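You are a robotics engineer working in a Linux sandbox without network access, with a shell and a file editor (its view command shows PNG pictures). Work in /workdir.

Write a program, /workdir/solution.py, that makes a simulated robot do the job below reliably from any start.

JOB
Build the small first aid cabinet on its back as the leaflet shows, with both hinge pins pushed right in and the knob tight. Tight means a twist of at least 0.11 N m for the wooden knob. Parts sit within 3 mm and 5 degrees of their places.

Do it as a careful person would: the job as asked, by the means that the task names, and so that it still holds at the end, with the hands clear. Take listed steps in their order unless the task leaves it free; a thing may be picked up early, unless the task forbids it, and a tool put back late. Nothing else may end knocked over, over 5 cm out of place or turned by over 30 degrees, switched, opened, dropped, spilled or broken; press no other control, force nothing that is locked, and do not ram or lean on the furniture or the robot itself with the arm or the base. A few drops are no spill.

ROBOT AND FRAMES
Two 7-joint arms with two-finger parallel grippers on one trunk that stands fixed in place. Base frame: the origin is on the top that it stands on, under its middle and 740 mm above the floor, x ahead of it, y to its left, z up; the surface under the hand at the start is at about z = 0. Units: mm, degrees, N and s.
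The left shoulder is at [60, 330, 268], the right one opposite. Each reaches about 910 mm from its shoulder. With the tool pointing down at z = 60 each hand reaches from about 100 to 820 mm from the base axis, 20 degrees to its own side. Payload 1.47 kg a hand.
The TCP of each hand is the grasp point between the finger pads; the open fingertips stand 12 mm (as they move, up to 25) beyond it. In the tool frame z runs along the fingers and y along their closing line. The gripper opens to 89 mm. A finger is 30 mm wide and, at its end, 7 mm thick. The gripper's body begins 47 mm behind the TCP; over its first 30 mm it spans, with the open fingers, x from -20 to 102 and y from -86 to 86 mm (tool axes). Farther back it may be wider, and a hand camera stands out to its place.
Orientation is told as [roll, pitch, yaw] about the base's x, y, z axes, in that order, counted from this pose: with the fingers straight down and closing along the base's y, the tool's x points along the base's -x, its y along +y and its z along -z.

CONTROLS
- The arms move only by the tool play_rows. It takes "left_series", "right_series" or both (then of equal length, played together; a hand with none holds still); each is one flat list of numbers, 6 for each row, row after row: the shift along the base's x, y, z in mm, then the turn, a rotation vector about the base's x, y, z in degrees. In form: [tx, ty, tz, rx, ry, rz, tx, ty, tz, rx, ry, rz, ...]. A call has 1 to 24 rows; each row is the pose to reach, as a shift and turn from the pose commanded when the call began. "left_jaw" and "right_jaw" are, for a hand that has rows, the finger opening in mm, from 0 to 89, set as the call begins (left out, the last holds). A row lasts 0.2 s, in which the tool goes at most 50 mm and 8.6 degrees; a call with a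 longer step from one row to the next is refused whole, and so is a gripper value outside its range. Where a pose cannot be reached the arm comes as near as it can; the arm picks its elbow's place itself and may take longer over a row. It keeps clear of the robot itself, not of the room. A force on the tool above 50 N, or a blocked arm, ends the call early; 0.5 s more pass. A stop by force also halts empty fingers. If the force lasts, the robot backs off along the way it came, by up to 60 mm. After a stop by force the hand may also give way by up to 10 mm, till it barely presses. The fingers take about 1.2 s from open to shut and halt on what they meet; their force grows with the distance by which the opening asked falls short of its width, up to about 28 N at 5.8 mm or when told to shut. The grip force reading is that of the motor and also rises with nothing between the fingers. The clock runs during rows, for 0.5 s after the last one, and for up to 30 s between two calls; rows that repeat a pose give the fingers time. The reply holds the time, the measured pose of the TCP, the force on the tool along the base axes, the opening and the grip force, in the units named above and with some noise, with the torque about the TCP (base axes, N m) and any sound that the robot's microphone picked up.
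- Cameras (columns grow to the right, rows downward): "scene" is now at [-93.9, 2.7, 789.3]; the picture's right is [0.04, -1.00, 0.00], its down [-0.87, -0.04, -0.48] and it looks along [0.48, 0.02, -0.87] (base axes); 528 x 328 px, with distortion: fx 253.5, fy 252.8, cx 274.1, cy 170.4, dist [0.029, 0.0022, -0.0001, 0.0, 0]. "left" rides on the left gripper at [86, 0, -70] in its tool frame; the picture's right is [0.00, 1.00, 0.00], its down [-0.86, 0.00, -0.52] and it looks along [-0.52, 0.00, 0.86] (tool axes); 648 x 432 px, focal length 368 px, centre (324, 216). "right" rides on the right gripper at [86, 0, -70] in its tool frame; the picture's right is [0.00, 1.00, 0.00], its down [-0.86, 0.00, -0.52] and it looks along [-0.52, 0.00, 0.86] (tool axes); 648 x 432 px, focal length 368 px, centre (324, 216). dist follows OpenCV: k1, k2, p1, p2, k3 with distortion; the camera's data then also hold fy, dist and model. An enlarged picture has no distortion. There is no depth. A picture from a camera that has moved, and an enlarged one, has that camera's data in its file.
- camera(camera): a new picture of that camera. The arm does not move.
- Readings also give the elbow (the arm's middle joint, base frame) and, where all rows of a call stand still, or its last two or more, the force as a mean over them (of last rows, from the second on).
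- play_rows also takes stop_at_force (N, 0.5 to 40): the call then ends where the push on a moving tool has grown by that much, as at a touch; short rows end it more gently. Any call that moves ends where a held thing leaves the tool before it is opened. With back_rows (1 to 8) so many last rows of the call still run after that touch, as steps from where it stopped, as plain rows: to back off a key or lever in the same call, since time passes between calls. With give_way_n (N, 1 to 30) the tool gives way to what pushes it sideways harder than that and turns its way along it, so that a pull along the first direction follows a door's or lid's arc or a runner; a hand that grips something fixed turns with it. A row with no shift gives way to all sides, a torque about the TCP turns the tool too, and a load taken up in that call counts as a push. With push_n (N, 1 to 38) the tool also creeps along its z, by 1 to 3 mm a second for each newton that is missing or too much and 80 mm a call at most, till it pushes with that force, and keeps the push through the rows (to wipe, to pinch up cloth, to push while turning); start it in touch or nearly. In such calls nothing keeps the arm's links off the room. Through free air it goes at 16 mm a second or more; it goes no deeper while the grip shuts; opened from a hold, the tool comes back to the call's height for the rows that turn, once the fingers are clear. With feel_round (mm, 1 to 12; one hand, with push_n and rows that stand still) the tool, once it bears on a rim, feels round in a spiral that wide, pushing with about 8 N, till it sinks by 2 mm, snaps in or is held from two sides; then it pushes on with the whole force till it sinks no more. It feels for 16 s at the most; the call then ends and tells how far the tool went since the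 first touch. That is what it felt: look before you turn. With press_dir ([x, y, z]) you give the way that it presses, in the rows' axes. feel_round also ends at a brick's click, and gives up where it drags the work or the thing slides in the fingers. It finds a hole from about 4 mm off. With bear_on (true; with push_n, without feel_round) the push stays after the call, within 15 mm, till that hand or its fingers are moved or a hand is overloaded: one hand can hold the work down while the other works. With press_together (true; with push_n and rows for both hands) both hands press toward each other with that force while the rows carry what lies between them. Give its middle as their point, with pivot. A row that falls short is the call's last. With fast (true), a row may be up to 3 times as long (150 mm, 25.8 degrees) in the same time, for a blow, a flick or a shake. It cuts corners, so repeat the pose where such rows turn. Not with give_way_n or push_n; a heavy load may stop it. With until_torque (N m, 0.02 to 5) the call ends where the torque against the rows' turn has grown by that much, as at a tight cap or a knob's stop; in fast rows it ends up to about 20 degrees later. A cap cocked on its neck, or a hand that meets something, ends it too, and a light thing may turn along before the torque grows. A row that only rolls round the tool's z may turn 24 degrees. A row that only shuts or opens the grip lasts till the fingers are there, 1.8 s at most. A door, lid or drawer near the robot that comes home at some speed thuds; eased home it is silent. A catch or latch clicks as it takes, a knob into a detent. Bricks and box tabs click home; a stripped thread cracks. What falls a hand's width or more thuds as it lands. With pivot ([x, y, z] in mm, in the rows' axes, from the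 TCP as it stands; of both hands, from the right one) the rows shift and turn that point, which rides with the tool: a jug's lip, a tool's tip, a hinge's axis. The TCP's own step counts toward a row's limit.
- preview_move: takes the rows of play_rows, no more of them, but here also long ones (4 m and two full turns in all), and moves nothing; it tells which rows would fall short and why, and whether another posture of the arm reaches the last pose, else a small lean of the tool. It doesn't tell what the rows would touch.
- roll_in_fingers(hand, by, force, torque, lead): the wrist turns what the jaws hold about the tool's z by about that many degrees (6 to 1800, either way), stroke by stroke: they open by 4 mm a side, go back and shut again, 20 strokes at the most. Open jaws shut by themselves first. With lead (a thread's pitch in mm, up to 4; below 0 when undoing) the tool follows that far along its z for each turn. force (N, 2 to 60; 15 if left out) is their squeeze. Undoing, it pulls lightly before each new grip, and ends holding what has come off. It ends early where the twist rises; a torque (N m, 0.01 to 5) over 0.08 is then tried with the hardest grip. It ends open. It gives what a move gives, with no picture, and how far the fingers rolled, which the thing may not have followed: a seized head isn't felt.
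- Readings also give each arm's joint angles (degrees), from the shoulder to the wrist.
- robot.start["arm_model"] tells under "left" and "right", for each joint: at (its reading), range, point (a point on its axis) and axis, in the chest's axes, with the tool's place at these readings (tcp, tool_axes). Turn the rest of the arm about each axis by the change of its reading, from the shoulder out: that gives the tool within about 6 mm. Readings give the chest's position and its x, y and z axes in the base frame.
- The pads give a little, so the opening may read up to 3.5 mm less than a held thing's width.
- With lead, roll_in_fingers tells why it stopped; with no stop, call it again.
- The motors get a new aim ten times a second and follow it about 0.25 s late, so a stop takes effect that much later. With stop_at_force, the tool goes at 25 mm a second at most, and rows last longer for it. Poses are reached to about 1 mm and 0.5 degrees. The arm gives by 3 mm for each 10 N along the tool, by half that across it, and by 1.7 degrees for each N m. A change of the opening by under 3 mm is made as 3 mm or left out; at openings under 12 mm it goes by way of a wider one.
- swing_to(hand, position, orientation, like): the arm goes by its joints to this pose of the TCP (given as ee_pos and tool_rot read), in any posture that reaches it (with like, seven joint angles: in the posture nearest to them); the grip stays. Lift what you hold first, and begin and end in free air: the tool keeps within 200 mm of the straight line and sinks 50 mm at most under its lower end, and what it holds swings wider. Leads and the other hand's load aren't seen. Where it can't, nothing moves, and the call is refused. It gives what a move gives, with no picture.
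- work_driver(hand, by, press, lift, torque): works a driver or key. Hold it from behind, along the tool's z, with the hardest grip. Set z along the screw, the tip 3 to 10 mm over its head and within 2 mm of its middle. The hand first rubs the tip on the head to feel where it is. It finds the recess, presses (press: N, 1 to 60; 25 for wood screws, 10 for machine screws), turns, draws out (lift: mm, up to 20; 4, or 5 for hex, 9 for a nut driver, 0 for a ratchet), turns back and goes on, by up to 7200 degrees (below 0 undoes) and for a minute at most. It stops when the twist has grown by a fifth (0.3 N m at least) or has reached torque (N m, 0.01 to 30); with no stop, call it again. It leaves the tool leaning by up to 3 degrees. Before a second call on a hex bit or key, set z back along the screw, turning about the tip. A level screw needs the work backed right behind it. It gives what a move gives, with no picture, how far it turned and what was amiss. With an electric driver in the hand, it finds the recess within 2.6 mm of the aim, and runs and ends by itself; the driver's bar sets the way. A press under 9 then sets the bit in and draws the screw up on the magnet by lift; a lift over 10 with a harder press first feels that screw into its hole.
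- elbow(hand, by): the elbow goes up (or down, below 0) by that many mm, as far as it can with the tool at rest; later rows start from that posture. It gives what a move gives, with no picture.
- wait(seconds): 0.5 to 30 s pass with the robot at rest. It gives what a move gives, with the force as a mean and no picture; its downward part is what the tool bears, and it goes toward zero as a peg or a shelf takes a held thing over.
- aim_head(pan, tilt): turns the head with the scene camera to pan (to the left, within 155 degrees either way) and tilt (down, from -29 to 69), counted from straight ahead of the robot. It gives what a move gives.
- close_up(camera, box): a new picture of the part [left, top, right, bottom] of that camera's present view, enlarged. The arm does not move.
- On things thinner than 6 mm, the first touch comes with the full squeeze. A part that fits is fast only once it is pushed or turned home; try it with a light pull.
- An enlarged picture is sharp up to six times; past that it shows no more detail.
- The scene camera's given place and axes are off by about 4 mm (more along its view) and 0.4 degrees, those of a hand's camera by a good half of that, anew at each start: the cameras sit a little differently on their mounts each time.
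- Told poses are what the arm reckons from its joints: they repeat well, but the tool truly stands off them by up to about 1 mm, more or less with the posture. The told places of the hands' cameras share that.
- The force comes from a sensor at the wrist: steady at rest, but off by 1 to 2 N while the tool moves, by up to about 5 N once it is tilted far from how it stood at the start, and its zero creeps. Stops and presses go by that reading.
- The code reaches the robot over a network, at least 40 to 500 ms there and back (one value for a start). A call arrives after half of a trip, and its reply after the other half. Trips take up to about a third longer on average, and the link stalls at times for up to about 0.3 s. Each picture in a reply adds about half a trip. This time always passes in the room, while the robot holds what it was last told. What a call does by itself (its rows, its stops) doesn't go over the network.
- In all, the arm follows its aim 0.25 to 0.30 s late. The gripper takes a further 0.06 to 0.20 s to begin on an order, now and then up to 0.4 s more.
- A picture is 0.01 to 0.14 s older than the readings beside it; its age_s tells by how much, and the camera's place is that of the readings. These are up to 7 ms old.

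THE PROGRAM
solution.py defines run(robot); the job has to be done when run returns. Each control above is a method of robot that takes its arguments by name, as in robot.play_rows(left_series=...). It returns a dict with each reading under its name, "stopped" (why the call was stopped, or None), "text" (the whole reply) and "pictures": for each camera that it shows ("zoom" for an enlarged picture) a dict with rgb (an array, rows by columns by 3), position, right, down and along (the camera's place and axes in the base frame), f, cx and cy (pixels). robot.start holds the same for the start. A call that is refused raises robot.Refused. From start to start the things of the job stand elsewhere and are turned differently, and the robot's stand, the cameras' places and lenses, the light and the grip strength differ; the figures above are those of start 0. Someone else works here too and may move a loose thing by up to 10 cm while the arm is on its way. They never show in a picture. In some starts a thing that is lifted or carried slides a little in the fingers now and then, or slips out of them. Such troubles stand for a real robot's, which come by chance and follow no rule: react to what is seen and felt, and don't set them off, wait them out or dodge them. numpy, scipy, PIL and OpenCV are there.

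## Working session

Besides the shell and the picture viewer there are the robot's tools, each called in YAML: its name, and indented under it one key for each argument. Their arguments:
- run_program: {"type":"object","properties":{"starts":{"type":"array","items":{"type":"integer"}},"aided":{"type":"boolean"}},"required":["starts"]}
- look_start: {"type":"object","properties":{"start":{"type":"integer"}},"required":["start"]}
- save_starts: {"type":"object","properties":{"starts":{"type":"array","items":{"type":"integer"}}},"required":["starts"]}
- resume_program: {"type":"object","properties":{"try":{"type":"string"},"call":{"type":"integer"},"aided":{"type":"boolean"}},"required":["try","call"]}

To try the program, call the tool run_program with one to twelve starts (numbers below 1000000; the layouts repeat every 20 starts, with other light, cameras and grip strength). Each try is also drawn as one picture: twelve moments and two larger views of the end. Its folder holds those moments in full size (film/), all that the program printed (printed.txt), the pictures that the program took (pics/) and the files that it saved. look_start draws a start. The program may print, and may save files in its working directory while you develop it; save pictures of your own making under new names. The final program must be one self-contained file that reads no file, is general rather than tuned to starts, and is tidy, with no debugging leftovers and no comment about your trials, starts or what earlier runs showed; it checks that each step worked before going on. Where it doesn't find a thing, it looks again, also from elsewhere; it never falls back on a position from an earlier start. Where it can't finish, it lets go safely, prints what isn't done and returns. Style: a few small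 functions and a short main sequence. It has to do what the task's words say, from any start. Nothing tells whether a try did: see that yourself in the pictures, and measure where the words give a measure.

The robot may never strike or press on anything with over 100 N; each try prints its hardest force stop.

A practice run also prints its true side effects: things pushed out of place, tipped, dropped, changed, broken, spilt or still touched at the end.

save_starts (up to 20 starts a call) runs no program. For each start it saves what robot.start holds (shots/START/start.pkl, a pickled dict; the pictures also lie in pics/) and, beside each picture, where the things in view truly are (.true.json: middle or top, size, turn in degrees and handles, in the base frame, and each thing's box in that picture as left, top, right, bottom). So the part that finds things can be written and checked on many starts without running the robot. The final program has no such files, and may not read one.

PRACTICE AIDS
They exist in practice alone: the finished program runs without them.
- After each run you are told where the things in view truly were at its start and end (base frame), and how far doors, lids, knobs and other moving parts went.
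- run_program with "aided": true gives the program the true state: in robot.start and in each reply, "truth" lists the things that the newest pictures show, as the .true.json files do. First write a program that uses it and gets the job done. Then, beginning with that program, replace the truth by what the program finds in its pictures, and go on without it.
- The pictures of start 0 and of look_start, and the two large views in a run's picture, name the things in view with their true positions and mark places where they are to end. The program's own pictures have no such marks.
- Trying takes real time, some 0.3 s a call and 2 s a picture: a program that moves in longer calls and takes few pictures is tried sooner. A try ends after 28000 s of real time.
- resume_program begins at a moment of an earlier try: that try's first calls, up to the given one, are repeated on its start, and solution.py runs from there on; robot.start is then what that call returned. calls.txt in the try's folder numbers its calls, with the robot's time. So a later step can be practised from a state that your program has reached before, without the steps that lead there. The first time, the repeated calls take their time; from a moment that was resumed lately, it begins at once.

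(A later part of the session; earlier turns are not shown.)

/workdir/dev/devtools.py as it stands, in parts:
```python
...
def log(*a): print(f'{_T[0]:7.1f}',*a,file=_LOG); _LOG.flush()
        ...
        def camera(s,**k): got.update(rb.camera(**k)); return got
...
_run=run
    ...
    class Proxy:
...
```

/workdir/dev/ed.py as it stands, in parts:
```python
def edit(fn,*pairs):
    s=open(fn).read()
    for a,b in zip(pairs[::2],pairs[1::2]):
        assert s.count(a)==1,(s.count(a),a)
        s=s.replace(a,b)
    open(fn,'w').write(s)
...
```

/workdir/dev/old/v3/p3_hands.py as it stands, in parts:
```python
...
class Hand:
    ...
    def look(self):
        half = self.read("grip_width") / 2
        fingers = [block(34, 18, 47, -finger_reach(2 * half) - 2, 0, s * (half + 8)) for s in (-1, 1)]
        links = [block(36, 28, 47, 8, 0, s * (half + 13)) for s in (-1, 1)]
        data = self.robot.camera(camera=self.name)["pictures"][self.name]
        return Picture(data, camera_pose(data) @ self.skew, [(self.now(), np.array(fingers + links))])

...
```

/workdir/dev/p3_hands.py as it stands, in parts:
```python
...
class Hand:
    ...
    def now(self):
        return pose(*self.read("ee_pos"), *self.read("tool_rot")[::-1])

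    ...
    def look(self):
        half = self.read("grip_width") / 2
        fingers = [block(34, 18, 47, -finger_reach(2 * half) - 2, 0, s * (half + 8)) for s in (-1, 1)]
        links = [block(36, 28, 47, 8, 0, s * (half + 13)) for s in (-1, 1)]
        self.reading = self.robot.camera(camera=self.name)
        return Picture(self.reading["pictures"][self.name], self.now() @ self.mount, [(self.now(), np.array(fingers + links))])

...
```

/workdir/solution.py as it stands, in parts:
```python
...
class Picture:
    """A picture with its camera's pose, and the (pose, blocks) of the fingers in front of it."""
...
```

```bash
cd /workdir/dev; cat devtools.py mk.sh lg v.py
```

```text
# ---- dev only
import pickle as _pk, functools as _ft, time as _time
np.set_printoptions(precision=2,suppress=True,linewidth=200)
PICS=[]; FITS=[]; _LOG=open('log.txt','w'); _T=[0]
def log(*a): print(f'{_T[0]:7.1f}',*a,file=_LOG); _LOG.flush()
def say(*a): log(*a); print(f'{_T[0]:.0f}',*a)
def xyy(T): return np.r_[T[:3,3],Rotation.from_matrix(T[:3,:3]).as_euler('xyz',degrees=True)]
def from_xyy(v): return pose(*v[:3],v[5],v[4],v[3])
def _name(shape): return next((k for k,v in globals().items() if v is shape),'joined')
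_look=Hand.look
def _lk(self,*a,**k):
    rb=self.robot; got={}
    class R:
        def camera(s,**k): got.update(rb.camera(**k)); return got
    self.robot=R()
    try: p=_look(self,*a,**k)
    finally: self.robot=rb
    t=got.get('truth'); t=t['things'] if isinstance(t,dict) else t
    PICS.append(dict(jpg=cv2.imencode('.png',p.rgb.astype(np.uint8))[1] if 0 else None,f=p.f,cx=p.centre[0]+.5,cy=p.centre[1]+.5,camera=p.camera.copy(),screens=p.screens,hand=self.name,tool=self.now(),t=self.reading['t'],truth=t,
        held=self.held if self.part else None,part=self.part and self.part.name))
    p.n=len(PICS)-1; log('PIC',p.n,self.name,xyy(self.now()))
    if self.part and t:
        H=self.now()@self.held; b=self.part.shape.blocks; lo,hi=b[:,0].min(0),b[:,1].max(0)
        c=[x for x in t if self.part.name.split()[-1] in x['name']]
        if c:
            x=min(c,key=lambda x:np.linalg.norm(x['centre']-H[:3,3]))
            log('  INHAND',self.part.name,p.n,apply(inv(H),x['centre']).round(1),'tilt',x['tilt'])
    return p
Hand.look=_lk
_fit=fit
def fit(shape,guess,pic,spread,screens=(),reach=4.0):
    T,like=_fit(shape,guess,pic,spread,screens,reach)
    import sys; who=sys._getframe(1).f_code.co_name
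    if who[0]!='<':
        log('  FIT',who,_name(shape),'pic',pic.n,'moved',as_step(inv(guess)@T),f'like {like:.2f}','->',xyy(T))
        FITS.append(dict(who=who,shape=_name(shape),n=pic.n,guess=guess,T=T,like=like,spread=spread,screens=screens,reach=reach,built=len(_CAB[0].parts)))
    elif like>.55: log('     cand',_name(shape),pic.n,f'{like:.2f}',xyy(T)[[0,1,5]])
    return T,like
_play=Hand.play
def _pl(self,poses,**o):
    jaw=None
    try: return _play(self,poses,**o)
    finally:
        _T[0]=self.reading['t']; _N[0]+=1
        extra=[l for l in self.reading['text'].split('\n') if l and not l.startswith(('left_','right_','chest','head ','t:','stopped','truth')) and 'joints allow' not in l]
        log(f"{self.name[0]} n={len(poses)}",'' if jaw is None else f'jaw={jaw}',o or '','goal',xyy(poses[-1]),'err',as_step(inv(poses[-1])@self.now()),'F',self.read('contact_force'),'M',self.read('ft_torque'),'w',self.read('grip_width'),'q7',self.read('joint angles')[6],(self.reading['stopped'] or '')[:150],*[e[:200] for e in extra])
Hand.play=_pl; _N=[0]; _CAB=[]
_ci=Cabinet.__init__
def _cin(self): _ci(self); _CAB.append(self)
Cabinet.__init__=_cin
def _tinit(self,*a): Exception.__init__(self,*a); say('TROUBLE',*a)
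Trouble.__init__=_tinit
_reaches=Hand.reaches
def _rc(self,goal,*f):
    r=_reaches(self,goal,*f)
    if not r: log('  no reach',self.name,xyy(goal))
    return r
Hand.reaches=_rc
def _traced(f):
    @_ft.wraps(f)
    def g(*a,**k):
        log('>>',f.__name__,*[x.name for x in a if isinstance(x,(Part,Hand))]); return f(*a,**k)
    return g
for _n in 'find calibrate take insert check rake put_back'.replace(' put_back','').split(): globals()[_n]=_traced(globals()[_n])
_lik=likeness
def likeness(shape,T,pic,screens=(),pick=np.min):
    r=_lik(shape,T,pic,screens,pick)
    if pick is np.max and _name(shape)!='joined': log('  LIKE',_name(shape),pic.n,f'{r:.2f}')
    return r
_fm=fit_mount
def fit_mount(*a):
    e,T=_fm(*a); log('MOUNT',as_step(e),xyy(T)); return e,T
_offset=Hand.offset
def _of(hand,target):
    r=_offset(hand,target); import sys; log('  offset',hand.part and hand.part.name,r,sys._getframe(1).f_code.co_name); return r
Hand.offset=_of
_ds=Hand.light_across_fingers
def _dsp(hand,z):
    a,l=_ds(hand,z)
    if len(z)==1: r=a[~l[0]][[0,-1]]; log('TIPS',hand.name,r,r.mean().round(2))
    return a,l
Hand.light_across_fingers=_dsp
_ns=slide_of_board
def slide_of_board(hand):
    r=_ns(hand); log('SLID' if r>5 else '  slide',hand.part.name,round(r,1)); return r
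_pr=probe
def probe(hand,mouth,*a):
    n=_N[0]; r=_pr(hand,mouth,*a); log('PROBE',hand.name,hand.part.name,r,_N[0]-n,_offset(hand,mouth)[[0,1,5]]); return r
_run=run
def run(robot):
    _roll=robot.roll_in_fingers
    class Proxy:
        def __getattr__(s,k): return getattr(robot,k)
        def preview_move(s,**k):
            r=robot.preview_move(**k)
            if 'short' in r['text']: log('  PREVIEW',len(list(k.values())[0])//6,r['text'].replace('\n',' ')[:330])
            return r
        def roll_in_fingers(s,**k):
            r=_roll(**k); _T[0]=r['t']; log('ROLL',r['stopped'],r['right_ee_pos'],r['right_grip_width'],[l for l in r['text'].split('\n') if 'roll' in l]); return r
    try: _run(Proxy())
    finally: _pk.dump(dict(pics=PICS,fits=FITS,parts=[(_name(s),p) for s,p in _CAB[0].parts]),open('dump.pkl','wb')); print('end',_T[0],len(PICS),'pics')
#!/bin/bash
# mk.sh [extra files]: builds solution.py
cd /workdir/dev; cat p[0-9]_*.py "$@" > ../solution.py; python3 -m py_compile ../solution.py && rm -rf ../__pycache__
#!/bin/bash
# lg run start t0 t1 [pattern]
awk -v a=$3 -v b=$4 '$1>=a && $1<=b' /workdir/runs/$(printf %03d $1)_start$2/log.txt | sed 's/  */ /g; s/\[ /[/g; s/ \]/]/g; s/stopped in row \([0-9]*\) ([a-z]* hand): the force on the tool changed/STOP\1/; s/{.stop_at_force.: \([0-9.]*\)}/touch=\1/' | grep -E "${5:-.}" | cut -c1-${W:-210}
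from rv import *
# v.py run:start:n ... [k]
ims=[]; k=float(os.environ.get('K',1))
for a in sys.argv[1:]:
    run,s,n=a.split(':'); P,D=loadr(int(run),s); n=int(n); p=P[n]
    im=Image.fromarray(p.rgb.astype(np.uint8)).resize((int(648*k),int(432*k)),Image.BICUBIC)
    if not os.environ.get('RAW'):
      for f in D['fits']:
        if f['n']==n: im=overlay(p,shape_of(D,f),f['T'],f['screens'],k=k,im=im)
    ImageDraw.Draw(im).text((5,5),a,fill='yellow'); ims.append(im)
mont(ims,int(os.environ.get('C',3)))
```

run_program:
  starts: [0,4,9,17,1,11,19,6]
  aided: true

```text
start 0: the program crashed; ended at 12 s after 8 calls; force stops 0; side effects: none; picture: runs/029_start0/film.png
truly, at the start (base frame, mm): cabinet back panel middle [387.0, 39.0, 6.0], turned -91.0 degrees; hinge side middle [363.0, 278.0, 47.0], turned -169.0 degrees; plain side middle [372.0, 228.0, 41.0], turned -169.0 degrees; end board middle [331.0, 444.0, 46.0], turned -79.0 degrees; grooved shelf middle [348.0, 358.0, 42.0], turned -79.0 degrees; end board middle [339.0, 401.0, 46.0], turned -79.0 degrees; grooved shelf middle [356.0, 314.0, 42.0], turned -79.0 degrees; divider middle [341.0, -396.0, 30.0], turned 6.0 degrees; guard rail middle [178.0, 117.0, 6.0], turned -2.0 degrees; guard rail middle [135.0, -24.0, 6.0], turned -3.0 degrees; guard rail middle [265.0, 73.0, 6.0], turned -1.0 degrees; glazed cabinet door middle [360.0, -238.0, 30.0], turned 180.0 degrees; hinge pin middle [202.0, -409.0, 13.0], turned -84.0 degrees; hinge pin middle [247.0, -405.0, 13.0], turned -84.0 degrees; wooden knob middle [587.0, -291.0, 15.0], turned -122.0 degrees; board stand middle [352.0, 336.0, 15.0], turned -79.0 degrees
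truly, at the end (base frame, mm): cabinet back panel middle [387.0, 39.0, 6.0], turned -91.0 degrees; hinge side middle [363.0, 278.0, 47.0], turned -169.0 degrees; plain side middle [372.0, 228.0, 41.0], turned -169.0 degrees; end board middle [331.0, 444.0, 46.0], turned -79.0 degrees; grooved shelf middle [348.0, 358.0, 42.0], turned -79.0 degrees; end board middle [339.0, 401.0, 46.0], turned -79.0 degrees; grooved shelf middle [356.0, 314.0, 42.0], turned -79.0 degrees; divider middle [341.0, -396.0, 30.0], turned 6.0 degrees; guard rail middle [178.0, 117.0, 6.0], turned -2.0 degrees; guard rail middle [135.0, -24.0, 6.0], turned -3.0 degrees; guard rail middle [265.0, 73.0, 6.0], turned -1.0 degrees; glazed cabinet door middle [360.0, -238.0, 30.0], turned 180.0 degrees; hinge pin middle [202.0, -409.0, 13.0], turned -84.0 degrees; hinge pin middle [247.0, -405.0, 13.0], turned -84.0 degrees; wooden knob middle [587.0, -291.0, 15.0], turned -122.0 degrees; board stand middle [352.0, 336.0, 15.0], turned -79.0 degrees
end 11.7 0 pics
Traceback (most recent call last):
  File "solution.py", line 1011, in run
    try: _run(Proxy())
         ~~~~^^^^^^^^^
  File "solution.py", line 900, in run
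    persist(hands, lambda attempt: calibrate(hands[0], cabinet))
    ~~~~~~~^^^^^^^^^^^^^^^^^^^^^^^^^^^^^^^^^^^^^^^^^^^^^^^^^^^^^
  File "solution.py", line 882, in persist
    return action(attempt)
  File "solution.py", line 900, in <lambda>
    persist(hands, lambda attempt: calibrate(hands[0], cabinet))
                                   ~~~~~~~~~^^^^^^^^^^^^^^^^^^^
  File "solution.py", line 973, in g
    log('>>',f.__name__,*[x.name for x in a if isinstance(x,(Part,Hand))]); return f(*a,**k)
                                                                                   ~^^^^^^^^
  File "solution.py", line 577, in calibrate
    cabinet.locate(hand)
    ~~~~~~~~~~~~~~^^^^^^
  File "solution.py", line 559, in locate
    for poses in sightings(hand, shape, self.pose[:3, 3] + (0, 0, top), 0.5):
                 ~~~~~~~~~^^^^^^^^^^^^^^^^^^^^^^^^^^^^^^^^^^^^^^^^^^^^^^^^^^
  File "solution.py", line 522, in sightings
    pic = hand.look()
  File "solution.py", line 927, in _lk
    try: p=_look(self,*a,**k)
           ~~~~~^^^^^^^^^^^^^
  File "solution.py", line 478, in look
    return Picture(self.reading["pictures"][self.name], self.now() @ self.mount, [(self.now(), np.array(fingers + links))])
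                                                        ~~~~~~~~^^
  File "solution.py", line 374, in now
    return pose(*self.read("ee_pos"), *self.read("tool_rot")[::-1])
                 ~~~~~~~~~^^^^^^^^^^
  File "solution.py", line 371, in read
    return np.array(self.reading[f"{self.name}_{key}"])
                    ~~~~~~~~~~~~^^^^^^^^^^^^^^^^^^^^^^
KeyError: 'right_ee_pos'

start 4: the program crashed; ended at 13 s after 8 calls; force stops 0; side effects: none; picture: runs/029_start4/film.png
truly, at the start (base frame, mm): cabinet back panel middle [381.0, -75.0, 6.0], turned -92.0 degrees; hinge side middle [295.0, 208.0, 47.0], turned 163.0 degrees; plain side middle [280.0, 160.0, 41.0], turned 163.0 degrees; end board middle [345.0, 370.0, 46.0], turned -107.0 degrees; grooved shelf middle [319.0, 286.0, 42.0], turned -107.0 degrees; end board middle [332.0, 328.0, 46.0], turned -107.0 degrees; grooved shelf middle [306.0, 244.0, 42.0], turned -107.0 degrees; divider middle [303.0, -513.0, 30.0], turned -3.0 degrees; guard rail middle [145.0, -48.0, 6.0], turned -9.0 degrees; guard rail middle [188.0, -230.0, 6.0], turned -2.0 degrees; guard rail middle [224.0, -59.0, 6.0], turned -1.0 degrees; glazed cabinet door middle [367.0, -344.0, 30.0], turned -179.0 degrees; wooden knob middle [593.0, -488.0, 15.0], turned -67.0 degrees; door rest middle [367.0, -350.0, 9.0], turned 1.0 degrees; leaflet middle [629.0, -80.0, 133.0], turned -90.0 degrees; board stand middle [312.0, 265.0, 15.0], turned -107.0 degrees
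truly, at the end (base frame, mm): cabinet back panel middle [381.0, -75.0, 6.0], turned -92.0 degrees; hinge side middle [295.0, 208.0, 47.0], turned 163.0 degrees; plain side middle [280.0, 160.0, 41.0], turned 163.0 degrees; end board middle [345.0, 370.0, 46.0], turned -107.0 degrees; grooved shelf middle [319.0, 286.0, 42.0], turned -107.0 degrees; end board middle [332.0, 328.0, 46.0], turned -107.0 degrees; grooved shelf middle [306.0, 244.0, 42.0], turned -107.0 degrees; divider middle [303.0, -513.0, 30.0], turned -3.0 degrees; guard rail middle [145.0, -48.0, 6.0], turned -9.0 degrees; guard rail middle [188.0, -230.0, 6.0], turned -2.0 degrees; guard rail middle [224.0, -59.0, 6.0], turned -1.0 degrees; glazed cabinet door middle [367.0, -344.0, 30.0], turned -179.0 degrees; wooden knob middle [593.0, -488.0, 15.0], turned -67.0 degrees; red knob middle [305.0, 465.0, 16.0], turned -90.0 degrees; short glazing bead middle [415.0, 460.0, 9.0], turned -90.0 degrees; short glazing bead middle [415.0, 505.0, 9.0], turned -90.0 degrees
end 12.7 0 pics
Traceback (most recent call last):
  File "solution.py", line 1011, in run
    try: _run(Proxy())
         ~~~~^^^^^^^^^
  File "solution.py", line 900, in run
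    persist(hands, lambda attempt: calibrate(hands[0], cabinet))
    ~~~~~~~^^^^^^^^^^^^^^^^^^^^^^^^^^^^^^^^^^^^^^^^^^^^^^^^^^^^^
  File "solution.py", line 882, in persist
    return action(attempt)
  File "solution.py", line 900, in <lambda>
    persist(hands, lambda attempt: calibrate(hands[0], cabinet))
                                   ~~~~~~~~~^^^^^^^^^^^^^^^^^^^
  File "solution.py", line 973, in g
    log('>>',f.__name__,*[x.name for x in a if isinstance(x,(Part,Hand))]); return f(*a,**k)
                                                                                   ~^^^^^^^^
  File "solution.py", line 577, in calibrate
    cabinet.locate(hand)
    ~~~~~~~~~~~~~~^^^^^^
  File "solution.py", line 559, in locate
    for poses in sightings(hand, shape, self.pose[:3, 3] + (0, 0, top), 0.5):
                 ~~~~~~~~~^^^^^^^^^^^^^^^^^^^^^^^^^^^^^^^^^^^^^^^^^^^^^^^^^^
  File "solution.py", line 522, in sightings
    pic = hand.look()
  File "solution.py", line 927, in _lk
    try: p=_look(self,*a,**k)
           ~~~~~^^^^^^^^^^^^^
  File "solution.py", line 478, in look
    return Picture(self.reading["pictures"][self.name], self.now() @ self.mount, [(self.now(), np.array(fingers + links))])
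                                                        ~~~~~~~~^^
  File "solution.py", line 374, in now
    return pose(*self.read("ee_pos"), *self.read("tool_rot")[::-1])
                 ~~~~~~~~~^^^^^^^^^^
  File "solution.py", line 371, in read
    return np.array(self.reading[f"{self.name}_{key}"])
                    ~~~~~~~~~~~~^^^^^^^^^^^^^^^^^^^^^^
KeyError: 'right_ee_pos'

start 9: the program crashed; ended at 18 s after 9 calls; force stops 0; side effects: none; picture: runs/029_start9/film.png
truly, at the start (base frame, mm): cabinet back panel middle [367.0, 45.0, 6.0], turned -88.0 degrees; hinge side middle [339.0, 307.0, 47.0], turned 168.0 degrees; plain side middle [328.0, 257.0, 41.0], turned 168.0 degrees; end board middle [373.0, 472.0, 46.0], turned -102.0 degrees; grooved shelf middle [355.0, 386.0, 42.0], turned -102.0 degrees; end board middle [364.0, 429.0, 46.0], turned -102.0 degrees; grooved shelf middle [346.0, 343.0, 42.0], turned -102.0 degrees; divider middle [367.0, -418.0, 30.0], turned -13.0 degrees; guard rail middle [141.0, 31.0, 6.0], turned 10.0 degrees; guard rail middle [193.0, -109.0, 6.0], turned 2.0 degrees; guard rail middle [239.0, 28.0, 6.0], turned 4.0 degrees; glazed cabinet door middle [360.0, -238.0, 30.0], turned 180.0 degrees; wooden knob middle [496.0, -375.0, 15.0], turned -109.0 degrees; board stand middle [351.0, 365.0, 15.0], turned -102.0 degrees; leaflet middle [633.0, 37.0, 133.0], turned -90.0 degrees; short glazing bead middle [415.0, 560.0, 9.0], turned -90.0 degrees
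truly, at the end (base frame, mm): cabinet back panel middle [367.0, 45.0, 6.0], turned -88.0 degrees; hinge side middle [339.0, 307.0, 47.0], turned 168.0 degrees; plain side middle [328.0, 257.0, 41.0], turned 168.0 degrees; end board middle [373.0, 472.0, 46.0], turned -102.0 degrees; grooved shelf middle [355.0, 386.0, 42.0], turned -102.0 degrees; end board middle [364.0, 429.0, 46.0], turned -102.0 degrees; grooved shelf middle [346.0, 343.0, 42.0], turned -102.0 degrees; divider middle [367.0, -418.0, 30.0], turned -13.0 degrees; guard rail middle [141.0, 31.0, 6.0], turned 10.0 degrees; guard rail middle [193.0, -109.0, 6.0], turned 2.0 degrees; guard rail middle [239.0, 28.0, 6.0], turned 4.0 degrees; glazed cabinet door middle [360.0, -238.0, 30.0], turned 180.0 degrees; hinge pin middle [231.0, -387.0, 13.0], turned -103.0 degrees; wooden knob middle [496.0, -375.0, 15.0], turned -109.0 degrees; board stand middle [351.0, 365.0, 15.0], turned -102.0 degrees; red knob middle [305.0, 565.0, 16.0], turned -90.0 degrees
end 17.4 0 pics
Traceback (most recent call last):
  File "solution.py", line 1011, in run
    try: _run(Proxy())
         ~~~~^^^^^^^^^
  File "solution.py", line 900, in run
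    persist(hands, lambda attempt: calibrate(hands[0], cabinet))
    ~~~~~~~^^^^^^^^^^^^^^^^^^^^^^^^^^^^^^^^^^^^^^^^^^^^^^^^^^^^^
  File "solution.py", line 882, in persist
    return action(attempt)
  File "solution.py", line 900, in <lambda>
    persist(hands, lambda attempt: calibrate(hands[0], cabinet))
                                   ~~~~~~~~~^^^^^^^^^^^^^^^^^^^
  File "solution.py", line 973, in g
    log('>>',f.__name__,*[x.name for x in a if isinstance(x,(Part,Hand))]); return f(*a,**k)
                                                                                   ~^^^^^^^^
  File "solution.py", line 577, in calibrate
    cabinet.locate(hand)
    ~~~~~~~~~~~~~~^^^^^^
  File "solution.py", line 559, in locate
    for poses in sightings(hand, shape, self.pose[:3, 3] + (0, 0, top), 0.5):
                 ~~~~~~~~~^^^^^^^^^^^^^^^^^^^^^^^^^^^^^^^^^^^^^^^^^^^^^^^^^^
  File "solution.py", line 522, in sightings
    pic = hand.look()
  File "solution.py", line 927, in _lk
    try: p=_look(self,*a,**k)
           ~~~~~^^^^^^^^^^^^^
  File "solution.py", line 478, in look
    return Picture(self.reading["pictures"][self.name], self.now() @ self.mount, [(self.now(), np.array(fingers + links))])
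                                                        ~~~~~~~~^^
  File "solution.py", line 374, in now
    return pose(*self.read("ee_pos"), *self.read("tool_rot")[::-1])
                 ~~~~~~~~~^^^^^^^^^^
  File "solution.py", line 371, in read
    return np.array(self.reading[f"{self.name}_{key}"])
                    ~~~~~~~~~~~~^^^^^^^^^^^^^^^^^^^^^^
KeyError: 'right_ee_pos'

start 17: the program crashed; ended at 12 s after 8 calls; force stops 0; side effects: none; picture: runs/029_start17/film.png
truly, at the start (base frame, mm): cabinet back panel middle [385.0, -55.0, 6.0], turned -93.0 degrees; hinge side middle [273.0, 192.0, 47.0], turned 170.0 degrees; plain side middle [264.0, 142.0, 41.0], turned 170.0 degrees; end board middle [302.0, 358.0, 46.0], turned -100.0 degrees; grooved shelf middle [287.0, 272.0, 42.0], turned -100.0 degrees; end board middle [295.0, 315.0, 46.0], turned -100.0 degrees; grooved shelf middle [280.0, 228.0, 42.0], turned -100.0 degrees; divider middle [261.0, -555.0, 30.0], turned -35.0 degrees; guard rail middle [141.0, -16.0, 6.0], turned -15.0 degrees; guard rail middle [174.0, -205.0, 6.0], turned -9.0 degrees; guard rail middle [218.0, -15.0, 6.0], turned 7.0 degrees; glazed cabinet door middle [366.0, -323.0, 30.0], turned -179.0 degrees; wooden knob middle [514.0, -501.0, 15.0], turned -74.0 degrees; leaflet middle [624.0, -84.0, 133.0], turned -89.0 degrees; door rest middle [366.0, -329.0, 9.0], turned 1.0 degrees; board stand middle [283.0, 250.0, 15.0], turned -100.0 degrees
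truly, at the end (base frame, mm): cabinet back panel middle [385.0, -55.0, 6.0], turned -93.0 degrees; hinge side middle [273.0, 192.0, 47.0], turned 170.0 degrees; plain side middle [264.0, 142.0, 41.0], turned 170.0 degrees; end board middle [302.0, 358.0, 46.0], turned -100.0 degrees; grooved shelf middle [287.0, 272.0, 42.0], turned -100.0 degrees; end board middle [295.0, 315.0, 46.0], turned -100.0 degrees; grooved shelf middle [280.0, 228.0, 42.0], turned -100.0 degrees; divider middle [261.0, -555.0, 30.0], turned -35.0 degrees; guard rail middle [141.0, -16.0, 6.0], turned -15.0 degrees; guard rail middle [174.0, -205.0, 6.0], turned -9.0 degrees; guard rail middle [218.0, -15.0, 6.0], turned 7.0 degrees; glazed cabinet door middle [366.0, -323.0, 30.0], turned -179.0 degrees; wooden knob middle [514.0, -501.0, 15.0], turned -74.0 degrees; red knob middle [305.0, 465.0, 16.0], turned -90.0 degrees; short glazing bead middle [415.0, 460.0, 9.0], turned -90.0 degrees; short glazing bead middle [415.0, 505.0, 9.0], turned -90.0 degrees
end 11.6 0 pics
Traceback (most recent call last):
  File "solution.py", line 1011, in run
    try: _run(Proxy())
         ~~~~^^^^^^^^^
  File "solution.py", line 900, in run
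    persist(hands, lambda attempt: calibrate(hands[0], cabinet))
    ~~~~~~~^^^^^^^^^^^^^^^^^^^^^^^^^^^^^^^^^^^^^^^^^^^^^^^^^^^^^
  File "solution.py", line 882, in persist
    return action(attempt)
  File "solution.py", line 900, in <lambda>
    persist(hands, lambda attempt: calibrate(hands[0], cabinet))
                                   ~~~~~~~~~^^^^^^^^^^^^^^^^^^^
  File "solution.py", line 973, in g
    log('>>',f.__name__,*[x.name for x in a if isinstance(x,(Part,Hand))]); return f(*a,**k)
                                                                                   ~^^^^^^^^
  File "solution.py", line 577, in calibrate
    cabinet.locate(hand)
    ~~~~~~~~~~~~~~^^^^^^
  File "solution.py", line 559, in locate
    for poses in sightings(hand, shape, self.pose[:3, 3] + (0, 0, top), 0.5):
                 ~~~~~~~~~^^^^^^^^^^^^^^^^^^^^^^^^^^^^^^^^^^^^^^^^^^^^^^^^^^
  File "solution.py", line 522, in sightings
    pic = hand.look()
  File "solution.py", line 927, in _lk
    try: p=_look(self,*a,**k)
           ~~~~~^^^^^^^^^^^^^
  File "solution.py", line 478, in look
    return Picture(self.reading["pictures"][self.name], self.now() @ self.mount, [(self.now(), np.array(fingers + links))])
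                                                        ~~~~~~~~^^
  File "solution.py", line 374, in now
    return pose(*self.read("ee_pos"), *self.read("tool_rot")[::-1])
                 ~~~~~~~~~^^^^^^^^^^
  File "solution.py", line 371, in read
    return np.array(self.reading[f"{self.name}_{key}"])
                    ~~~~~~~~~~~~^^^^^^^^^^^^^^^^^^^^^^
KeyError: 'right_ee_pos'

start 1: the program crashed; ended at 12 s after 8 calls; force stops 0; side effects: none; picture: runs/029_start1/film.png
truly, at the start (base frame, mm): cabinet back panel middle [404.0, -43.0, 6.0], turned -89.0 degrees; hinge side middle [305.0, 206.0, 47.0], turned 166.0 degrees; plain side middle [293.0, 157.0, 41.0], turned 166.0 degrees; end board middle [346.0, 370.0, 46.0], turned -104.0 degrees; grooved shelf middle [325.0, 285.0, 42.0], turned -104.0 degrees; end board middle [336.0, 327.0, 46.0], turned -104.0 degrees; grooved shelf middle [314.0, 242.0, 42.0], turned -104.0 degrees; divider middle [329.0, -496.0, 30.0], turned 13.0 degrees; guard rail middle [149.0, 13.0, 6.0], turned -9.0 degrees; guard rail middle [154.0, -185.0, 6.0], turned -1.0 degrees; guard rail middle [263.0, -50.0, 6.0], turned 12.0 degrees; glazed cabinet door middle [367.0, -316.0, 30.0], turned -178.0 degrees; hinge pin middle [236.0, -517.0, 13.0], turned -77.0 degrees; wooden knob middle [495.0, -521.0, 15.0], turned -89.0 degrees; door rest middle [367.0, -323.0, 9.0], turned 2.0 degrees; board stand middle [320.0, 263.0, 15.0], turned -104.0 degrees
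truly, at the end (base frame, mm): cabinet back panel middle [404.0, -43.0, 6.0], turned -89.0 degrees; hinge side middle [305.0, 206.0, 47.0], turned 166.0 degrees; plain side middle [293.0, 157.0, 41.0], turned 166.0 degrees; end board middle [346.0, 370.0, 46.0], turned -104.0 degrees; grooved shelf middle [325.0, 285.0, 42.0], turned -104.0 degrees; end board middle [336.0, 327.0, 46.0], turned -104.0 degrees; grooved shelf middle [314.0, 242.0, 42.0], turned -104.0 degrees; divider middle [329.0, -496.0, 30.0], turned 13.0 degrees; guard rail middle [149.0, 13.0, 6.0], turned -9.0 degrees; guard rail middle [154.0, -185.0, 6.0], turned -1.0 degrees; guard rail middle [263.0, -50.0, 6.0], turned 12.0 degrees; glazed cabinet door middle [367.0, -316.0, 30.0], turned -178.0 degrees; hinge pin middle [236.0, -517.0, 13.0], turned -77.0 degrees; wooden knob middle [495.0, -521.0, 15.0], turned -89.0 degrees; red knob middle [305.0, 465.0, 16.0], turned -90.0 degrees; short glazing bead middle [415.0, 460.0, 9.0], turned -90.0 degrees
end 11.4 0 pics
Traceback (most recent call last):
  File "solution.py", line 1011, in run
    try: _run(Proxy())
         ~~~~^^^^^^^^^
  File "solution.py", line 900, in run
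    persist(hands, lambda attempt: calibrate(hands[0], cabinet))
    ~~~~~~~^^^^^^^^^^^^^^^^^^^^^^^^^^^^^^^^^^^^^^^^^^^^^^^^^^^^^
  File "solution.py", line 882, in persist
    return action(attempt)
  File "solution.py", line 900, in <lambda>
    persist(hands, lambda attempt: calibrate(hands[0], cabinet))
                                   ~~~~~~~~~^^^^^^^^^^^^^^^^^^^
  File "solution.py", line 973, in g
    log('>>',f.__name__,*[x.name for x in a if isinstance(x,(Part,Hand))]); return f(*a,**k)
                                                                                   ~^^^^^^^^
  File "solution.py", line 577, in calibrate
    cabinet.locate(hand)
    ~~~~~~~~~~~~~~^^^^^^
  File "solution.py", line 559, in locate
    for poses in sightings(hand, shape, self.pose[:3, 3] + (0, 0, top), 0.5):
                 ~~~~~~~~~^^^^^^^^^^^^^^^^^^^^^^^^^^^^^^^^^^^^^^^^^^^^^^^^^^
  File "solution.py", line 522, in sightings
    pic = hand.look()
  File "solution.py", line 927, in _lk
    try: p=_look(self,*a,**k)
           ~~~~~^^^^^^^^^^^^^
  File "solution.py", line 478, in look
    return Picture(self.reading["pictures"][self.name], self.now() @ self.mount, [(self.now(), np.array(fingers + links))])
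                                                        ~~~~~~~~^^
  File "solution.py", line 374, in now
    return pose(*self.read("ee_pos"), *self.read("tool_rot")[::-1])
                 ~~~~~~~~~^^^^^^^^^^
  File "solution.py", line 371, in read
    return np.array(self.reading[f"{self.name}_{key}"])
                    ~~~~~~~~~~~~^^^^^^^^^^^^^^^^^^^^^^
KeyError: 'right_ee_pos'

start 11: the program crashed; ended at 12 s after 8 calls; force stops 0; side effects: none; picture: runs/029_start11/film.png
truly, at the start (base frame, mm): cabinet back panel middle [386.0, -49.0, 6.0], turned -95.0 degrees; hinge side middle [337.0, 201.0, 47.0], turned -167.0 degrees; plain side middle [348.0, 152.0, 41.0], turned -167.0 degrees; end board middle [300.0, 367.0, 46.0], turned -77.0 degrees; grooved shelf middle [319.0, 281.0, 42.0], turned -77.0 degrees; end board middle [310.0, 324.0, 46.0], turned -77.0 degrees; grooved shelf middle [329.0, 238.0, 42.0], turned -77.0 degrees; divider middle [241.0, -483.0, 30.0], turned 12.0 degrees; guard rail middle [191.0, 9.0, 6.0], turned 19.0 degrees; guard rail middle [162.0, -207.0, 6.0], turned -18.0 degrees; guard rail middle [250.0, -52.0, 6.0], turned 1.0 degrees; glazed cabinet door middle [366.0, -327.0, 30.0], turned 178.0 degrees; wooden knob middle [365.0, -497.0, 15.0], turned -84.0 degrees; leaflet middle [629.0, -80.0, 133.0], turned -90.0 degrees; door rest middle [366.0, -334.0, 9.0], turned -2.0 degrees; board stand middle [324.0, 259.0, 15.0], turned -77.0 degrees
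truly, at the end (base frame, mm): cabinet back panel middle [386.0, -49.0, 6.0], turned -95.0 degrees; hinge side middle [337.0, 201.0, 47.0], turned -167.0 degrees; plain side middle [348.0, 152.0, 41.0], turned -167.0 degrees; end board middle [300.0, 367.0, 46.0], turned -77.0 degrees; grooved shelf middle [319.0, 281.0, 42.0], turned -77.0 degrees; end board middle [310.0, 324.0, 46.0], turned -77.0 degrees; grooved shelf middle [329.0, 238.0, 42.0], turned -77.0 degrees; divider middle [241.0, -483.0, 30.0], turned 12.0 degrees; guard rail middle [191.0, 9.0, 6.0], turned 19.0 degrees; guard rail middle [162.0, -207.0, 6.0], turned -18.0 degrees; guard rail middle [250.0, -52.0, 6.0], turned 1.0 degrees; glazed cabinet door middle [366.0, -327.0, 30.0], turned 178.0 degrees; wooden knob middle [365.0, -497.0, 15.0], turned -84.0 degrees; red knob middle [305.0, 465.0, 16.0], turned -90.0 degrees; short glazing bead middle [415.0, 460.0, 9.0], turned -90.0 degrees; short glazing bead middle [415.0, 505.0, 9.0], turned -90.0 degrees
end 12.1 0 pics
Traceback (most recent call last):
  File "solution.py", line 1011, in run
    try: _run(Proxy())
         ~~~~^^^^^^^^^
  File "solution.py", line 900, in run
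    persist(hands, lambda attempt: calibrate(hands[0], cabinet))
    ~~~~~~~^^^^^^^^^^^^^^^^^^^^^^^^^^^^^^^^^^^^^^^^^^^^^^^^^^^^^
  File "solution.py", line 882, in persist
    return action(attempt)
  File "solution.py", line 900, in <lambda>
    persist(hands, lambda attempt: calibrate(hands[0], cabinet))
                                   ~~~~~~~~~^^^^^^^^^^^^^^^^^^^
  File "solution.py", line 973, in g
    log('>>',f.__name__,*[x.name for x in a if isinstance(x,(Part,Hand))]); return f(*a,**k)
                                                                                   ~^^^^^^^^
  File "solution.py", line 577, in calibrate
    cabinet.locate(hand)
    ~~~~~~~~~~~~~~^^^^^^
  File "solution.py", line 559, in locate
    for poses in sightings(hand, shape, self.pose[:3, 3] + (0, 0, top), 0.5):
                 ~~~~~~~~~^^^^^^^^^^^^^^^^^^^^^^^^^^^^^^^^^^^^^^^^^^^^^^^^^^
  File "solution.py", line 522, in sightings
    pic = hand.look()
  File "solution.py", line 927, in _lk
    try: p=_look(self,*a,**k)
           ~~~~~^^^^^^^^^^^^^
  File "solution.py", line 478, in look
    return Picture(self.reading["pictures"][self.name], self.now() @ self.mount, [(self.now(), np.array(fingers + links))])
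                                                        ~~~~~~~~^^
  File "solution.py", line 374, in now
    return pose(*self.read("ee_pos"), *self.read("tool_rot")[::-1])
                 ~~~~~~~~~^^^^^^^^^^
  File "solution.py", line 371, in read
    return np.array(self.reading[f"{self.name}_{key}"])
                    ~~~~~~~~~~~~^^^^^^^^^^^^^^^^^^^^^^
KeyError: 'right_ee_pos'

start 19: the program crashed; ended at 14 s after 8 calls; force stops 0; side effects: none; picture: runs/029_start19/film.png
truly, at the start (base frame, mm): cabinet back panel middle [316.0, -19.0, 6.0], turned -90.0 degrees; hinge side middle [258.0, 239.0, 47.0], turned -172.0 degrees; plain side middle [265.0, 188.0, 41.0], turned -172.0 degrees; end board middle [234.0, 406.0, 46.0], turned -82.0 degrees; grooved shelf middle [246.0, 319.0, 42.0], turned -82.0 degrees; end board middle [240.0, 363.0, 46.0], turned -82.0 degrees; grooved shelf middle [253.0, 275.0, 42.0], turned -82.0 degrees; divider middle [320.0, -449.0, 30.0], turned -5.0 degrees; guard rail middle [99.0, 63.0, 6.0], turned 5.0 degrees; guard rail middle [126.0, -178.0, 6.0], turned 3.0 degrees; guard rail middle [170.0, -52.0, 6.0], turned 9.0 degrees; glazed cabinet door middle [313.0, -276.0, 30.0], turned 179.0 degrees; hinge pin middle [225.0, -440.0, 13.0], turned -95.0 degrees; wooden knob middle [497.0, -360.0, 15.0], turned -109.0 degrees; leaflet middle [579.0, -30.0, 133.0], turned -90.0 degrees; door rest middle [312.0, -283.0, 9.0], turned -1.0 degrees
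truly, at the end (base frame, mm): cabinet back panel middle [316.0, -19.0, 6.0], turned -90.0 degrees; hinge side middle [258.0, 239.0, 47.0], turned -172.0 degrees; plain side middle [265.0, 188.0, 41.0], turned -172.0 degrees; end board middle [234.0, 406.0, 46.0], turned -82.0 degrees; grooved shelf middle [246.0, 319.0, 42.0], turned -82.0 degrees; end board middle [240.0, 363.0, 46.0], turned -82.0 degrees; grooved shelf middle [253.0, 275.0, 42.0], turned -82.0 degrees; divider middle [320.0, -449.0, 30.0], turned -5.0 degrees; guard rail middle [99.0, 63.0, 6.0], turned 5.0 degrees; guard rail middle [126.0, -178.0, 6.0], turned 3.0 degrees; guard rail middle [170.0, -52.0, 6.0], turned 9.0 degrees; glazed cabinet door middle [313.0, -276.0, 30.0], turned 179.0 degrees; hinge pin middle [225.0, -440.0, 13.0], turned -95.0 degrees; wooden knob middle [497.0, -360.0, 15.0], turned -109.0 degrees; red knob middle [255.0, 515.0, 16.0], turned -90.0 degrees; short glazing bead middle [365.0, 510.0, 9.0], turned -90.0 degrees
end 13.4 0 pics
Traceback (most recent call last):
  File "solution.py", line 1011, in run
    try: _run(Proxy())
         ~~~~^^^^^^^^^
  File "solution.py", line 900, in run
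    persist(hands, lambda attempt: calibrate(hands[0], cabinet))
    ~~~~~~~^^^^^^^^^^^^^^^^^^^^^^^^^^^^^^^^^^^^^^^^^^^^^^^^^^^^^
  File "solution.py", line 882, in persist
    return action(attempt)
  File "solution.py", line 900, in <lambda>
    persist(hands, lambda attempt: calibrate(hands[0], cabinet))
                                   ~~~~~~~~~^^^^^^^^^^^^^^^^^^^
  File "solution.py", line 973, in g
    log('>>',f.__name__,*[x.name for x in a if isinstance(x,(Part,Hand))]); return f(*a,**k)
                                                                                   ~^^^^^^^^
  File "solution.py", line 577, in calibrate
    cabinet.locate(hand)
    ~~~~~~~~~~~~~~^^^^^^
  File "solution.py", line 559, in locate
    for poses in sightings(hand, shape, self.pose[:3, 3] + (0, 0, top), 0.5):
                 ~~~~~~~~~^^^^^^^^^^^^^^^^^^^^^^^^^^^^^^^^^^^^^^^^^^^^^^^^^^
  File "solution.py", line 522, in sightings
    pic = hand.look()
  File "solution.py", line 927, in _lk
    try: p=_look(self,*a,**k)
           ~~~~~^^^^^^^^^^^^^
  File "solution.py", line 478, in look
    return Picture(self.reading["pictures"][self.name], self.now() @ self.mount, [(self.now(), np.array(fingers + links))])
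                                                        ~~~~~~~~^^
  File "solution.py", line 374, in now
    return pose(*self.read("ee_pos"), *self.read("tool_rot")[::-1])
                 ~~~~~~~~~^^^^^^^^^^
  File "solution.py", line 371, in read
    return np.array(self.reading[f"{self.name}_{key}"])
                    ~~~~~~~~~~~~^^^^^^^^^^^^^^^^^^^^^^
KeyError: 'right_ee_pos'

start 6: the program crashed; ended at 14 s after 8 calls; force stops 0; side effects: none; picture: runs/029_start6/film.png
truly, at the start (base frame, mm): cabinet back panel middle [399.0, 51.0, 6.0], turned -81.0 degrees; hinge side middle [398.0, 303.0, 47.0], turned -180.0 degrees; plain side middle [398.0, 252.0, 41.0], turned -180.0 degrees; end board middle [397.0, 472.0, 46.0], turned -90.0 degrees; grooved shelf middle [397.0, 384.0, 42.0], turned -90.0 degrees; end board middle [397.0, 428.0, 46.0], turned -90.0 degrees; grooved shelf middle [397.0, 340.0, 42.0], turned -90.0 degrees; divider middle [355.0, -398.0, 30.0], turned 13.0 degrees; guard rail middle [177.0, 169.0, 6.0], turned 11.0 degrees; guard rail middle [186.0, -141.0, 6.0], turned -4.0 degrees; guard rail middle [222.0, -31.0, 6.0], turned 1.0 degrees; glazed cabinet door middle [374.0, -243.0, 30.0], turned -178.0 degrees; hinge pin middle [218.0, -429.0, 13.0], turned -77.0 degrees; hinge pin middle [262.0, -419.0, 13.0], turned -77.0 degrees; wooden knob middle [486.0, -386.0, 15.0], turned -99.0 degrees; leaflet middle [629.0, 20.0, 133.0], turned -90.0 degrees
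truly, at the end (base frame, mm): cabinet back panel middle [399.0, 51.0, 6.0], turned -81.0 degrees; hinge side middle [398.0, 303.0, 47.0], turned -180.0 degrees; plain side middle [398.0, 252.0, 41.0], turned -180.0 degrees; end board middle [397.0, 472.0, 46.0], turned -90.0 degrees; grooved shelf middle [397.0, 384.0, 42.0], turned -90.0 degrees; end board middle [397.0, 428.0, 46.0], turned -90.0 degrees; grooved shelf middle [397.0, 340.0, 42.0], turned -90.0 degrees; divider middle [355.0, -398.0, 30.0], turned 13.0 degrees; guard rail middle [177.0, 169.0, 6.0], turned 11.0 degrees; guard rail middle [186.0, -141.0, 6.0], turned -4.0 degrees; guard rail middle [222.0, -31.0, 6.0], turned 1.0 degrees; glazed cabinet door middle [374.0, -243.0, 30.0], turned -178.0 degrees; hinge pin middle [218.0, -429.0, 13.0], turned -77.0 degrees; hinge pin middle [262.0, -419.0, 13.0], turned -77.0 degrees; wooden knob middle [486.0, -386.0, 15.0], turned -99.0 degrees; board stand middle [397.0, 362.0, 15.0], turned -90.0 degrees
end 13.6 0 pics
Traceback (most recent call last):
  File "solution.py", line 1011, in run
    try: _run(Proxy())
         ~~~~^^^^^^^^^
  File "solution.py", line 900, in run
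    persist(hands, lambda attempt: calibrate(hands[0], cabinet))
    ~~~~~~~^^^^^^^^^^^^^^^^^^^^^^^^^^^^^^^^^^^^^^^^^^^^^^^^^^^^^
  File "solution.py", line 882, in persist
    return action(attempt)
  File "solution.py", line 900, in <lambda>
    persist(hands, lambda attempt: calibrate(hands[0], cabinet))
                                   ~~~~~~~~~^^^^^^^^^^^^^^^^^^^
  File "solution.py", line 973, in g
    log('>>',f.__name__,*[x.name for x in a if isinstance(x,(Part,Hand))]); return f(*a,**k)
                                                                                   ~^^^^^^^^
  File "solution.py", line 577, in calibrate
    cabinet.locate(hand)
    ~~~~~~~~~~~~~~^^^^^^
  File "solution.py", line 559, in locate
    for poses in sightings(hand, shape, self.pose[:3, 3] + (0, 0, top), 0.5):
                 ~~~~~~~~~^^^^^^^^^^^^^^^^^^^^^^^^^^^^^^^^^^^^^^^^^^^^^^^^^^
  File "solution.py", line 522, in sightings
    pic = hand.look()
  File "solution.py", line 927, in _lk
    try: p=_look(self,*a,**k)
           ~~~~~^^^^^^^^^^^^^
  File "solution.py", line 478, in look
    return Picture(self.reading["pictures"][self.name], self.now() @ self.mount, [(self.now(), np.array(fingers + links))])
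                                                        ~~~~~~~~^^
  File "solution.py", line 374, in now
    return pose(*self.read("ee_pos"), *self.read("tool_rot")[::-1])
                 ~~~~~~~~~^^^^^^^^^^
  File "solution.py", line 371, in read
    return np.array(self.reading[f"{self.name}_{key}"])
                    ~~~~~~~~~~~~^^^^^^^^^^^^^^^^^^^^^^
KeyError: 'right_ee_pos'
```

```bash
cd /workdir/dev; python3 - <<'E'
from ed import *
edit('p3_hands.py','''        self.reading = self.robot.camera(camera=self.name)
        return Picture(self.reading["pictures"][self.name], self.now() @ self.mount, [(self.now(), np.array(fingers + links))])''','''        data = self.robot.camera(camera=self.name)["pictures"][self.name]
        return Picture(data, self.now() @ self.mount, [(self.now(), np.array(fingers + links))])''')
E
cat ed.py rv.py; ./mk.sh devtools.py; python3 -m pyflakes ../solution.py; nproc; grep -n "look" old/v3/p3_hands.py | head
```

```text
def edit(fn,*pairs):
    s=open(fn).read()
    for a,b in zip(pairs[::2],pairs[1::2]):
        assert s.count(a)==1,(s.count(a),a)
        s=s.replace(a,b)
    open(fn,'w').write(s)
def redef(fn,name,new):
    """replace a top-level def or a method"""
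    import re
    s=open(fn).read(); m=re.search(r'^( *)def '+name+r'\(',s,re.M); ind=m[1]
    e=re.search(r'\n\n+(?= {0,%d}\S)'%len(ind),s[m.start():]); end=m.start()+e.start() if e else len(s.rstrip('\n'))
    s=s[:m.start()]+new.strip('\n')+s[end:] if new.strip() else s[:m.start()]+s[end:].lstrip('\n')
    open(fn,'w').write(s)
from off import *
def loadr(run,start=None):
    r=glob.glob(f'{HERE}/../runs/{run:03d}_start{"*" if start is None else start}')[0]; D=pickle.load(open(r+'/dump.pkl','rb'))
    files=sorted((f for f in glob.glob(r+'/pics/*.png') if not os.path.basename(f).startswith('000_')),key=lambda f:int(os.path.basename(f).split('_')[0]))
    files=files[len(files)-len(D['pics']):]
    class L:
        def __getitem__(s,i):
            d=dict(D['pics'][i]); d['rgb']=np.array(Image.open(files[i]).convert('RGB'))
            p=Picture(d,d['camera'],d['screens']); p.__dict__.update({k:d[k] for k in ('tool','hand','t','truth','held','part')}); p.n=i; return p
        def __len__(s): return len(files)
    return L(),D
def shape_of(D,f):
    return joined([(globals()[s],p) for s,p in D['parts'][:f['built']]]) if f['shape']=='joined' else globals()[f['shape']]
def show(run,start,ns,cols=3,k=1.5,out='a'):
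    P,D=loadr(run,start); ims=[]
    for n in ns:
        p=P[n]; im=Image.fromarray(p.rgb.astype(np.uint8)).resize((int(648*k),int(432*k)),Image.BICUBIC)
        for f in D['fits']:
            if f['n']==n: im=overlay(p,shape_of(D,f),f['T'],f['screens'],k=k,im=im)
        ImageDraw.Draw(im).text((5,5),str(n),fill='yellow'); ims.append(im)
    mont(ims,cols,out)
if __name__=='__main__':
    ns=[int(x) for x in sys.argv[3].split(',')]
    show(int(sys.argv[1]),sys.argv[2],ns,2 if len(ns)<5 else 3,1.4 if len(ns)<5 else 1)
2
123:    def look(self):
131:        """The pose from which the camera looks at a point, tilt degrees forward of straight down."""
python3.13: No module named pyflakes
```

```bash
cd /workdir/dev; python3 - <<'E'
from ed import *
edit('devtools.py','''    try: _run(Proxy())
''','''    try: _run(Proxy())
    except Exception as e:
        import traceback; log(traceback.format_exc()); print('CRASH',repr(e))
''')
E
./mk.sh devtools.py
```

```text
(no output)
```

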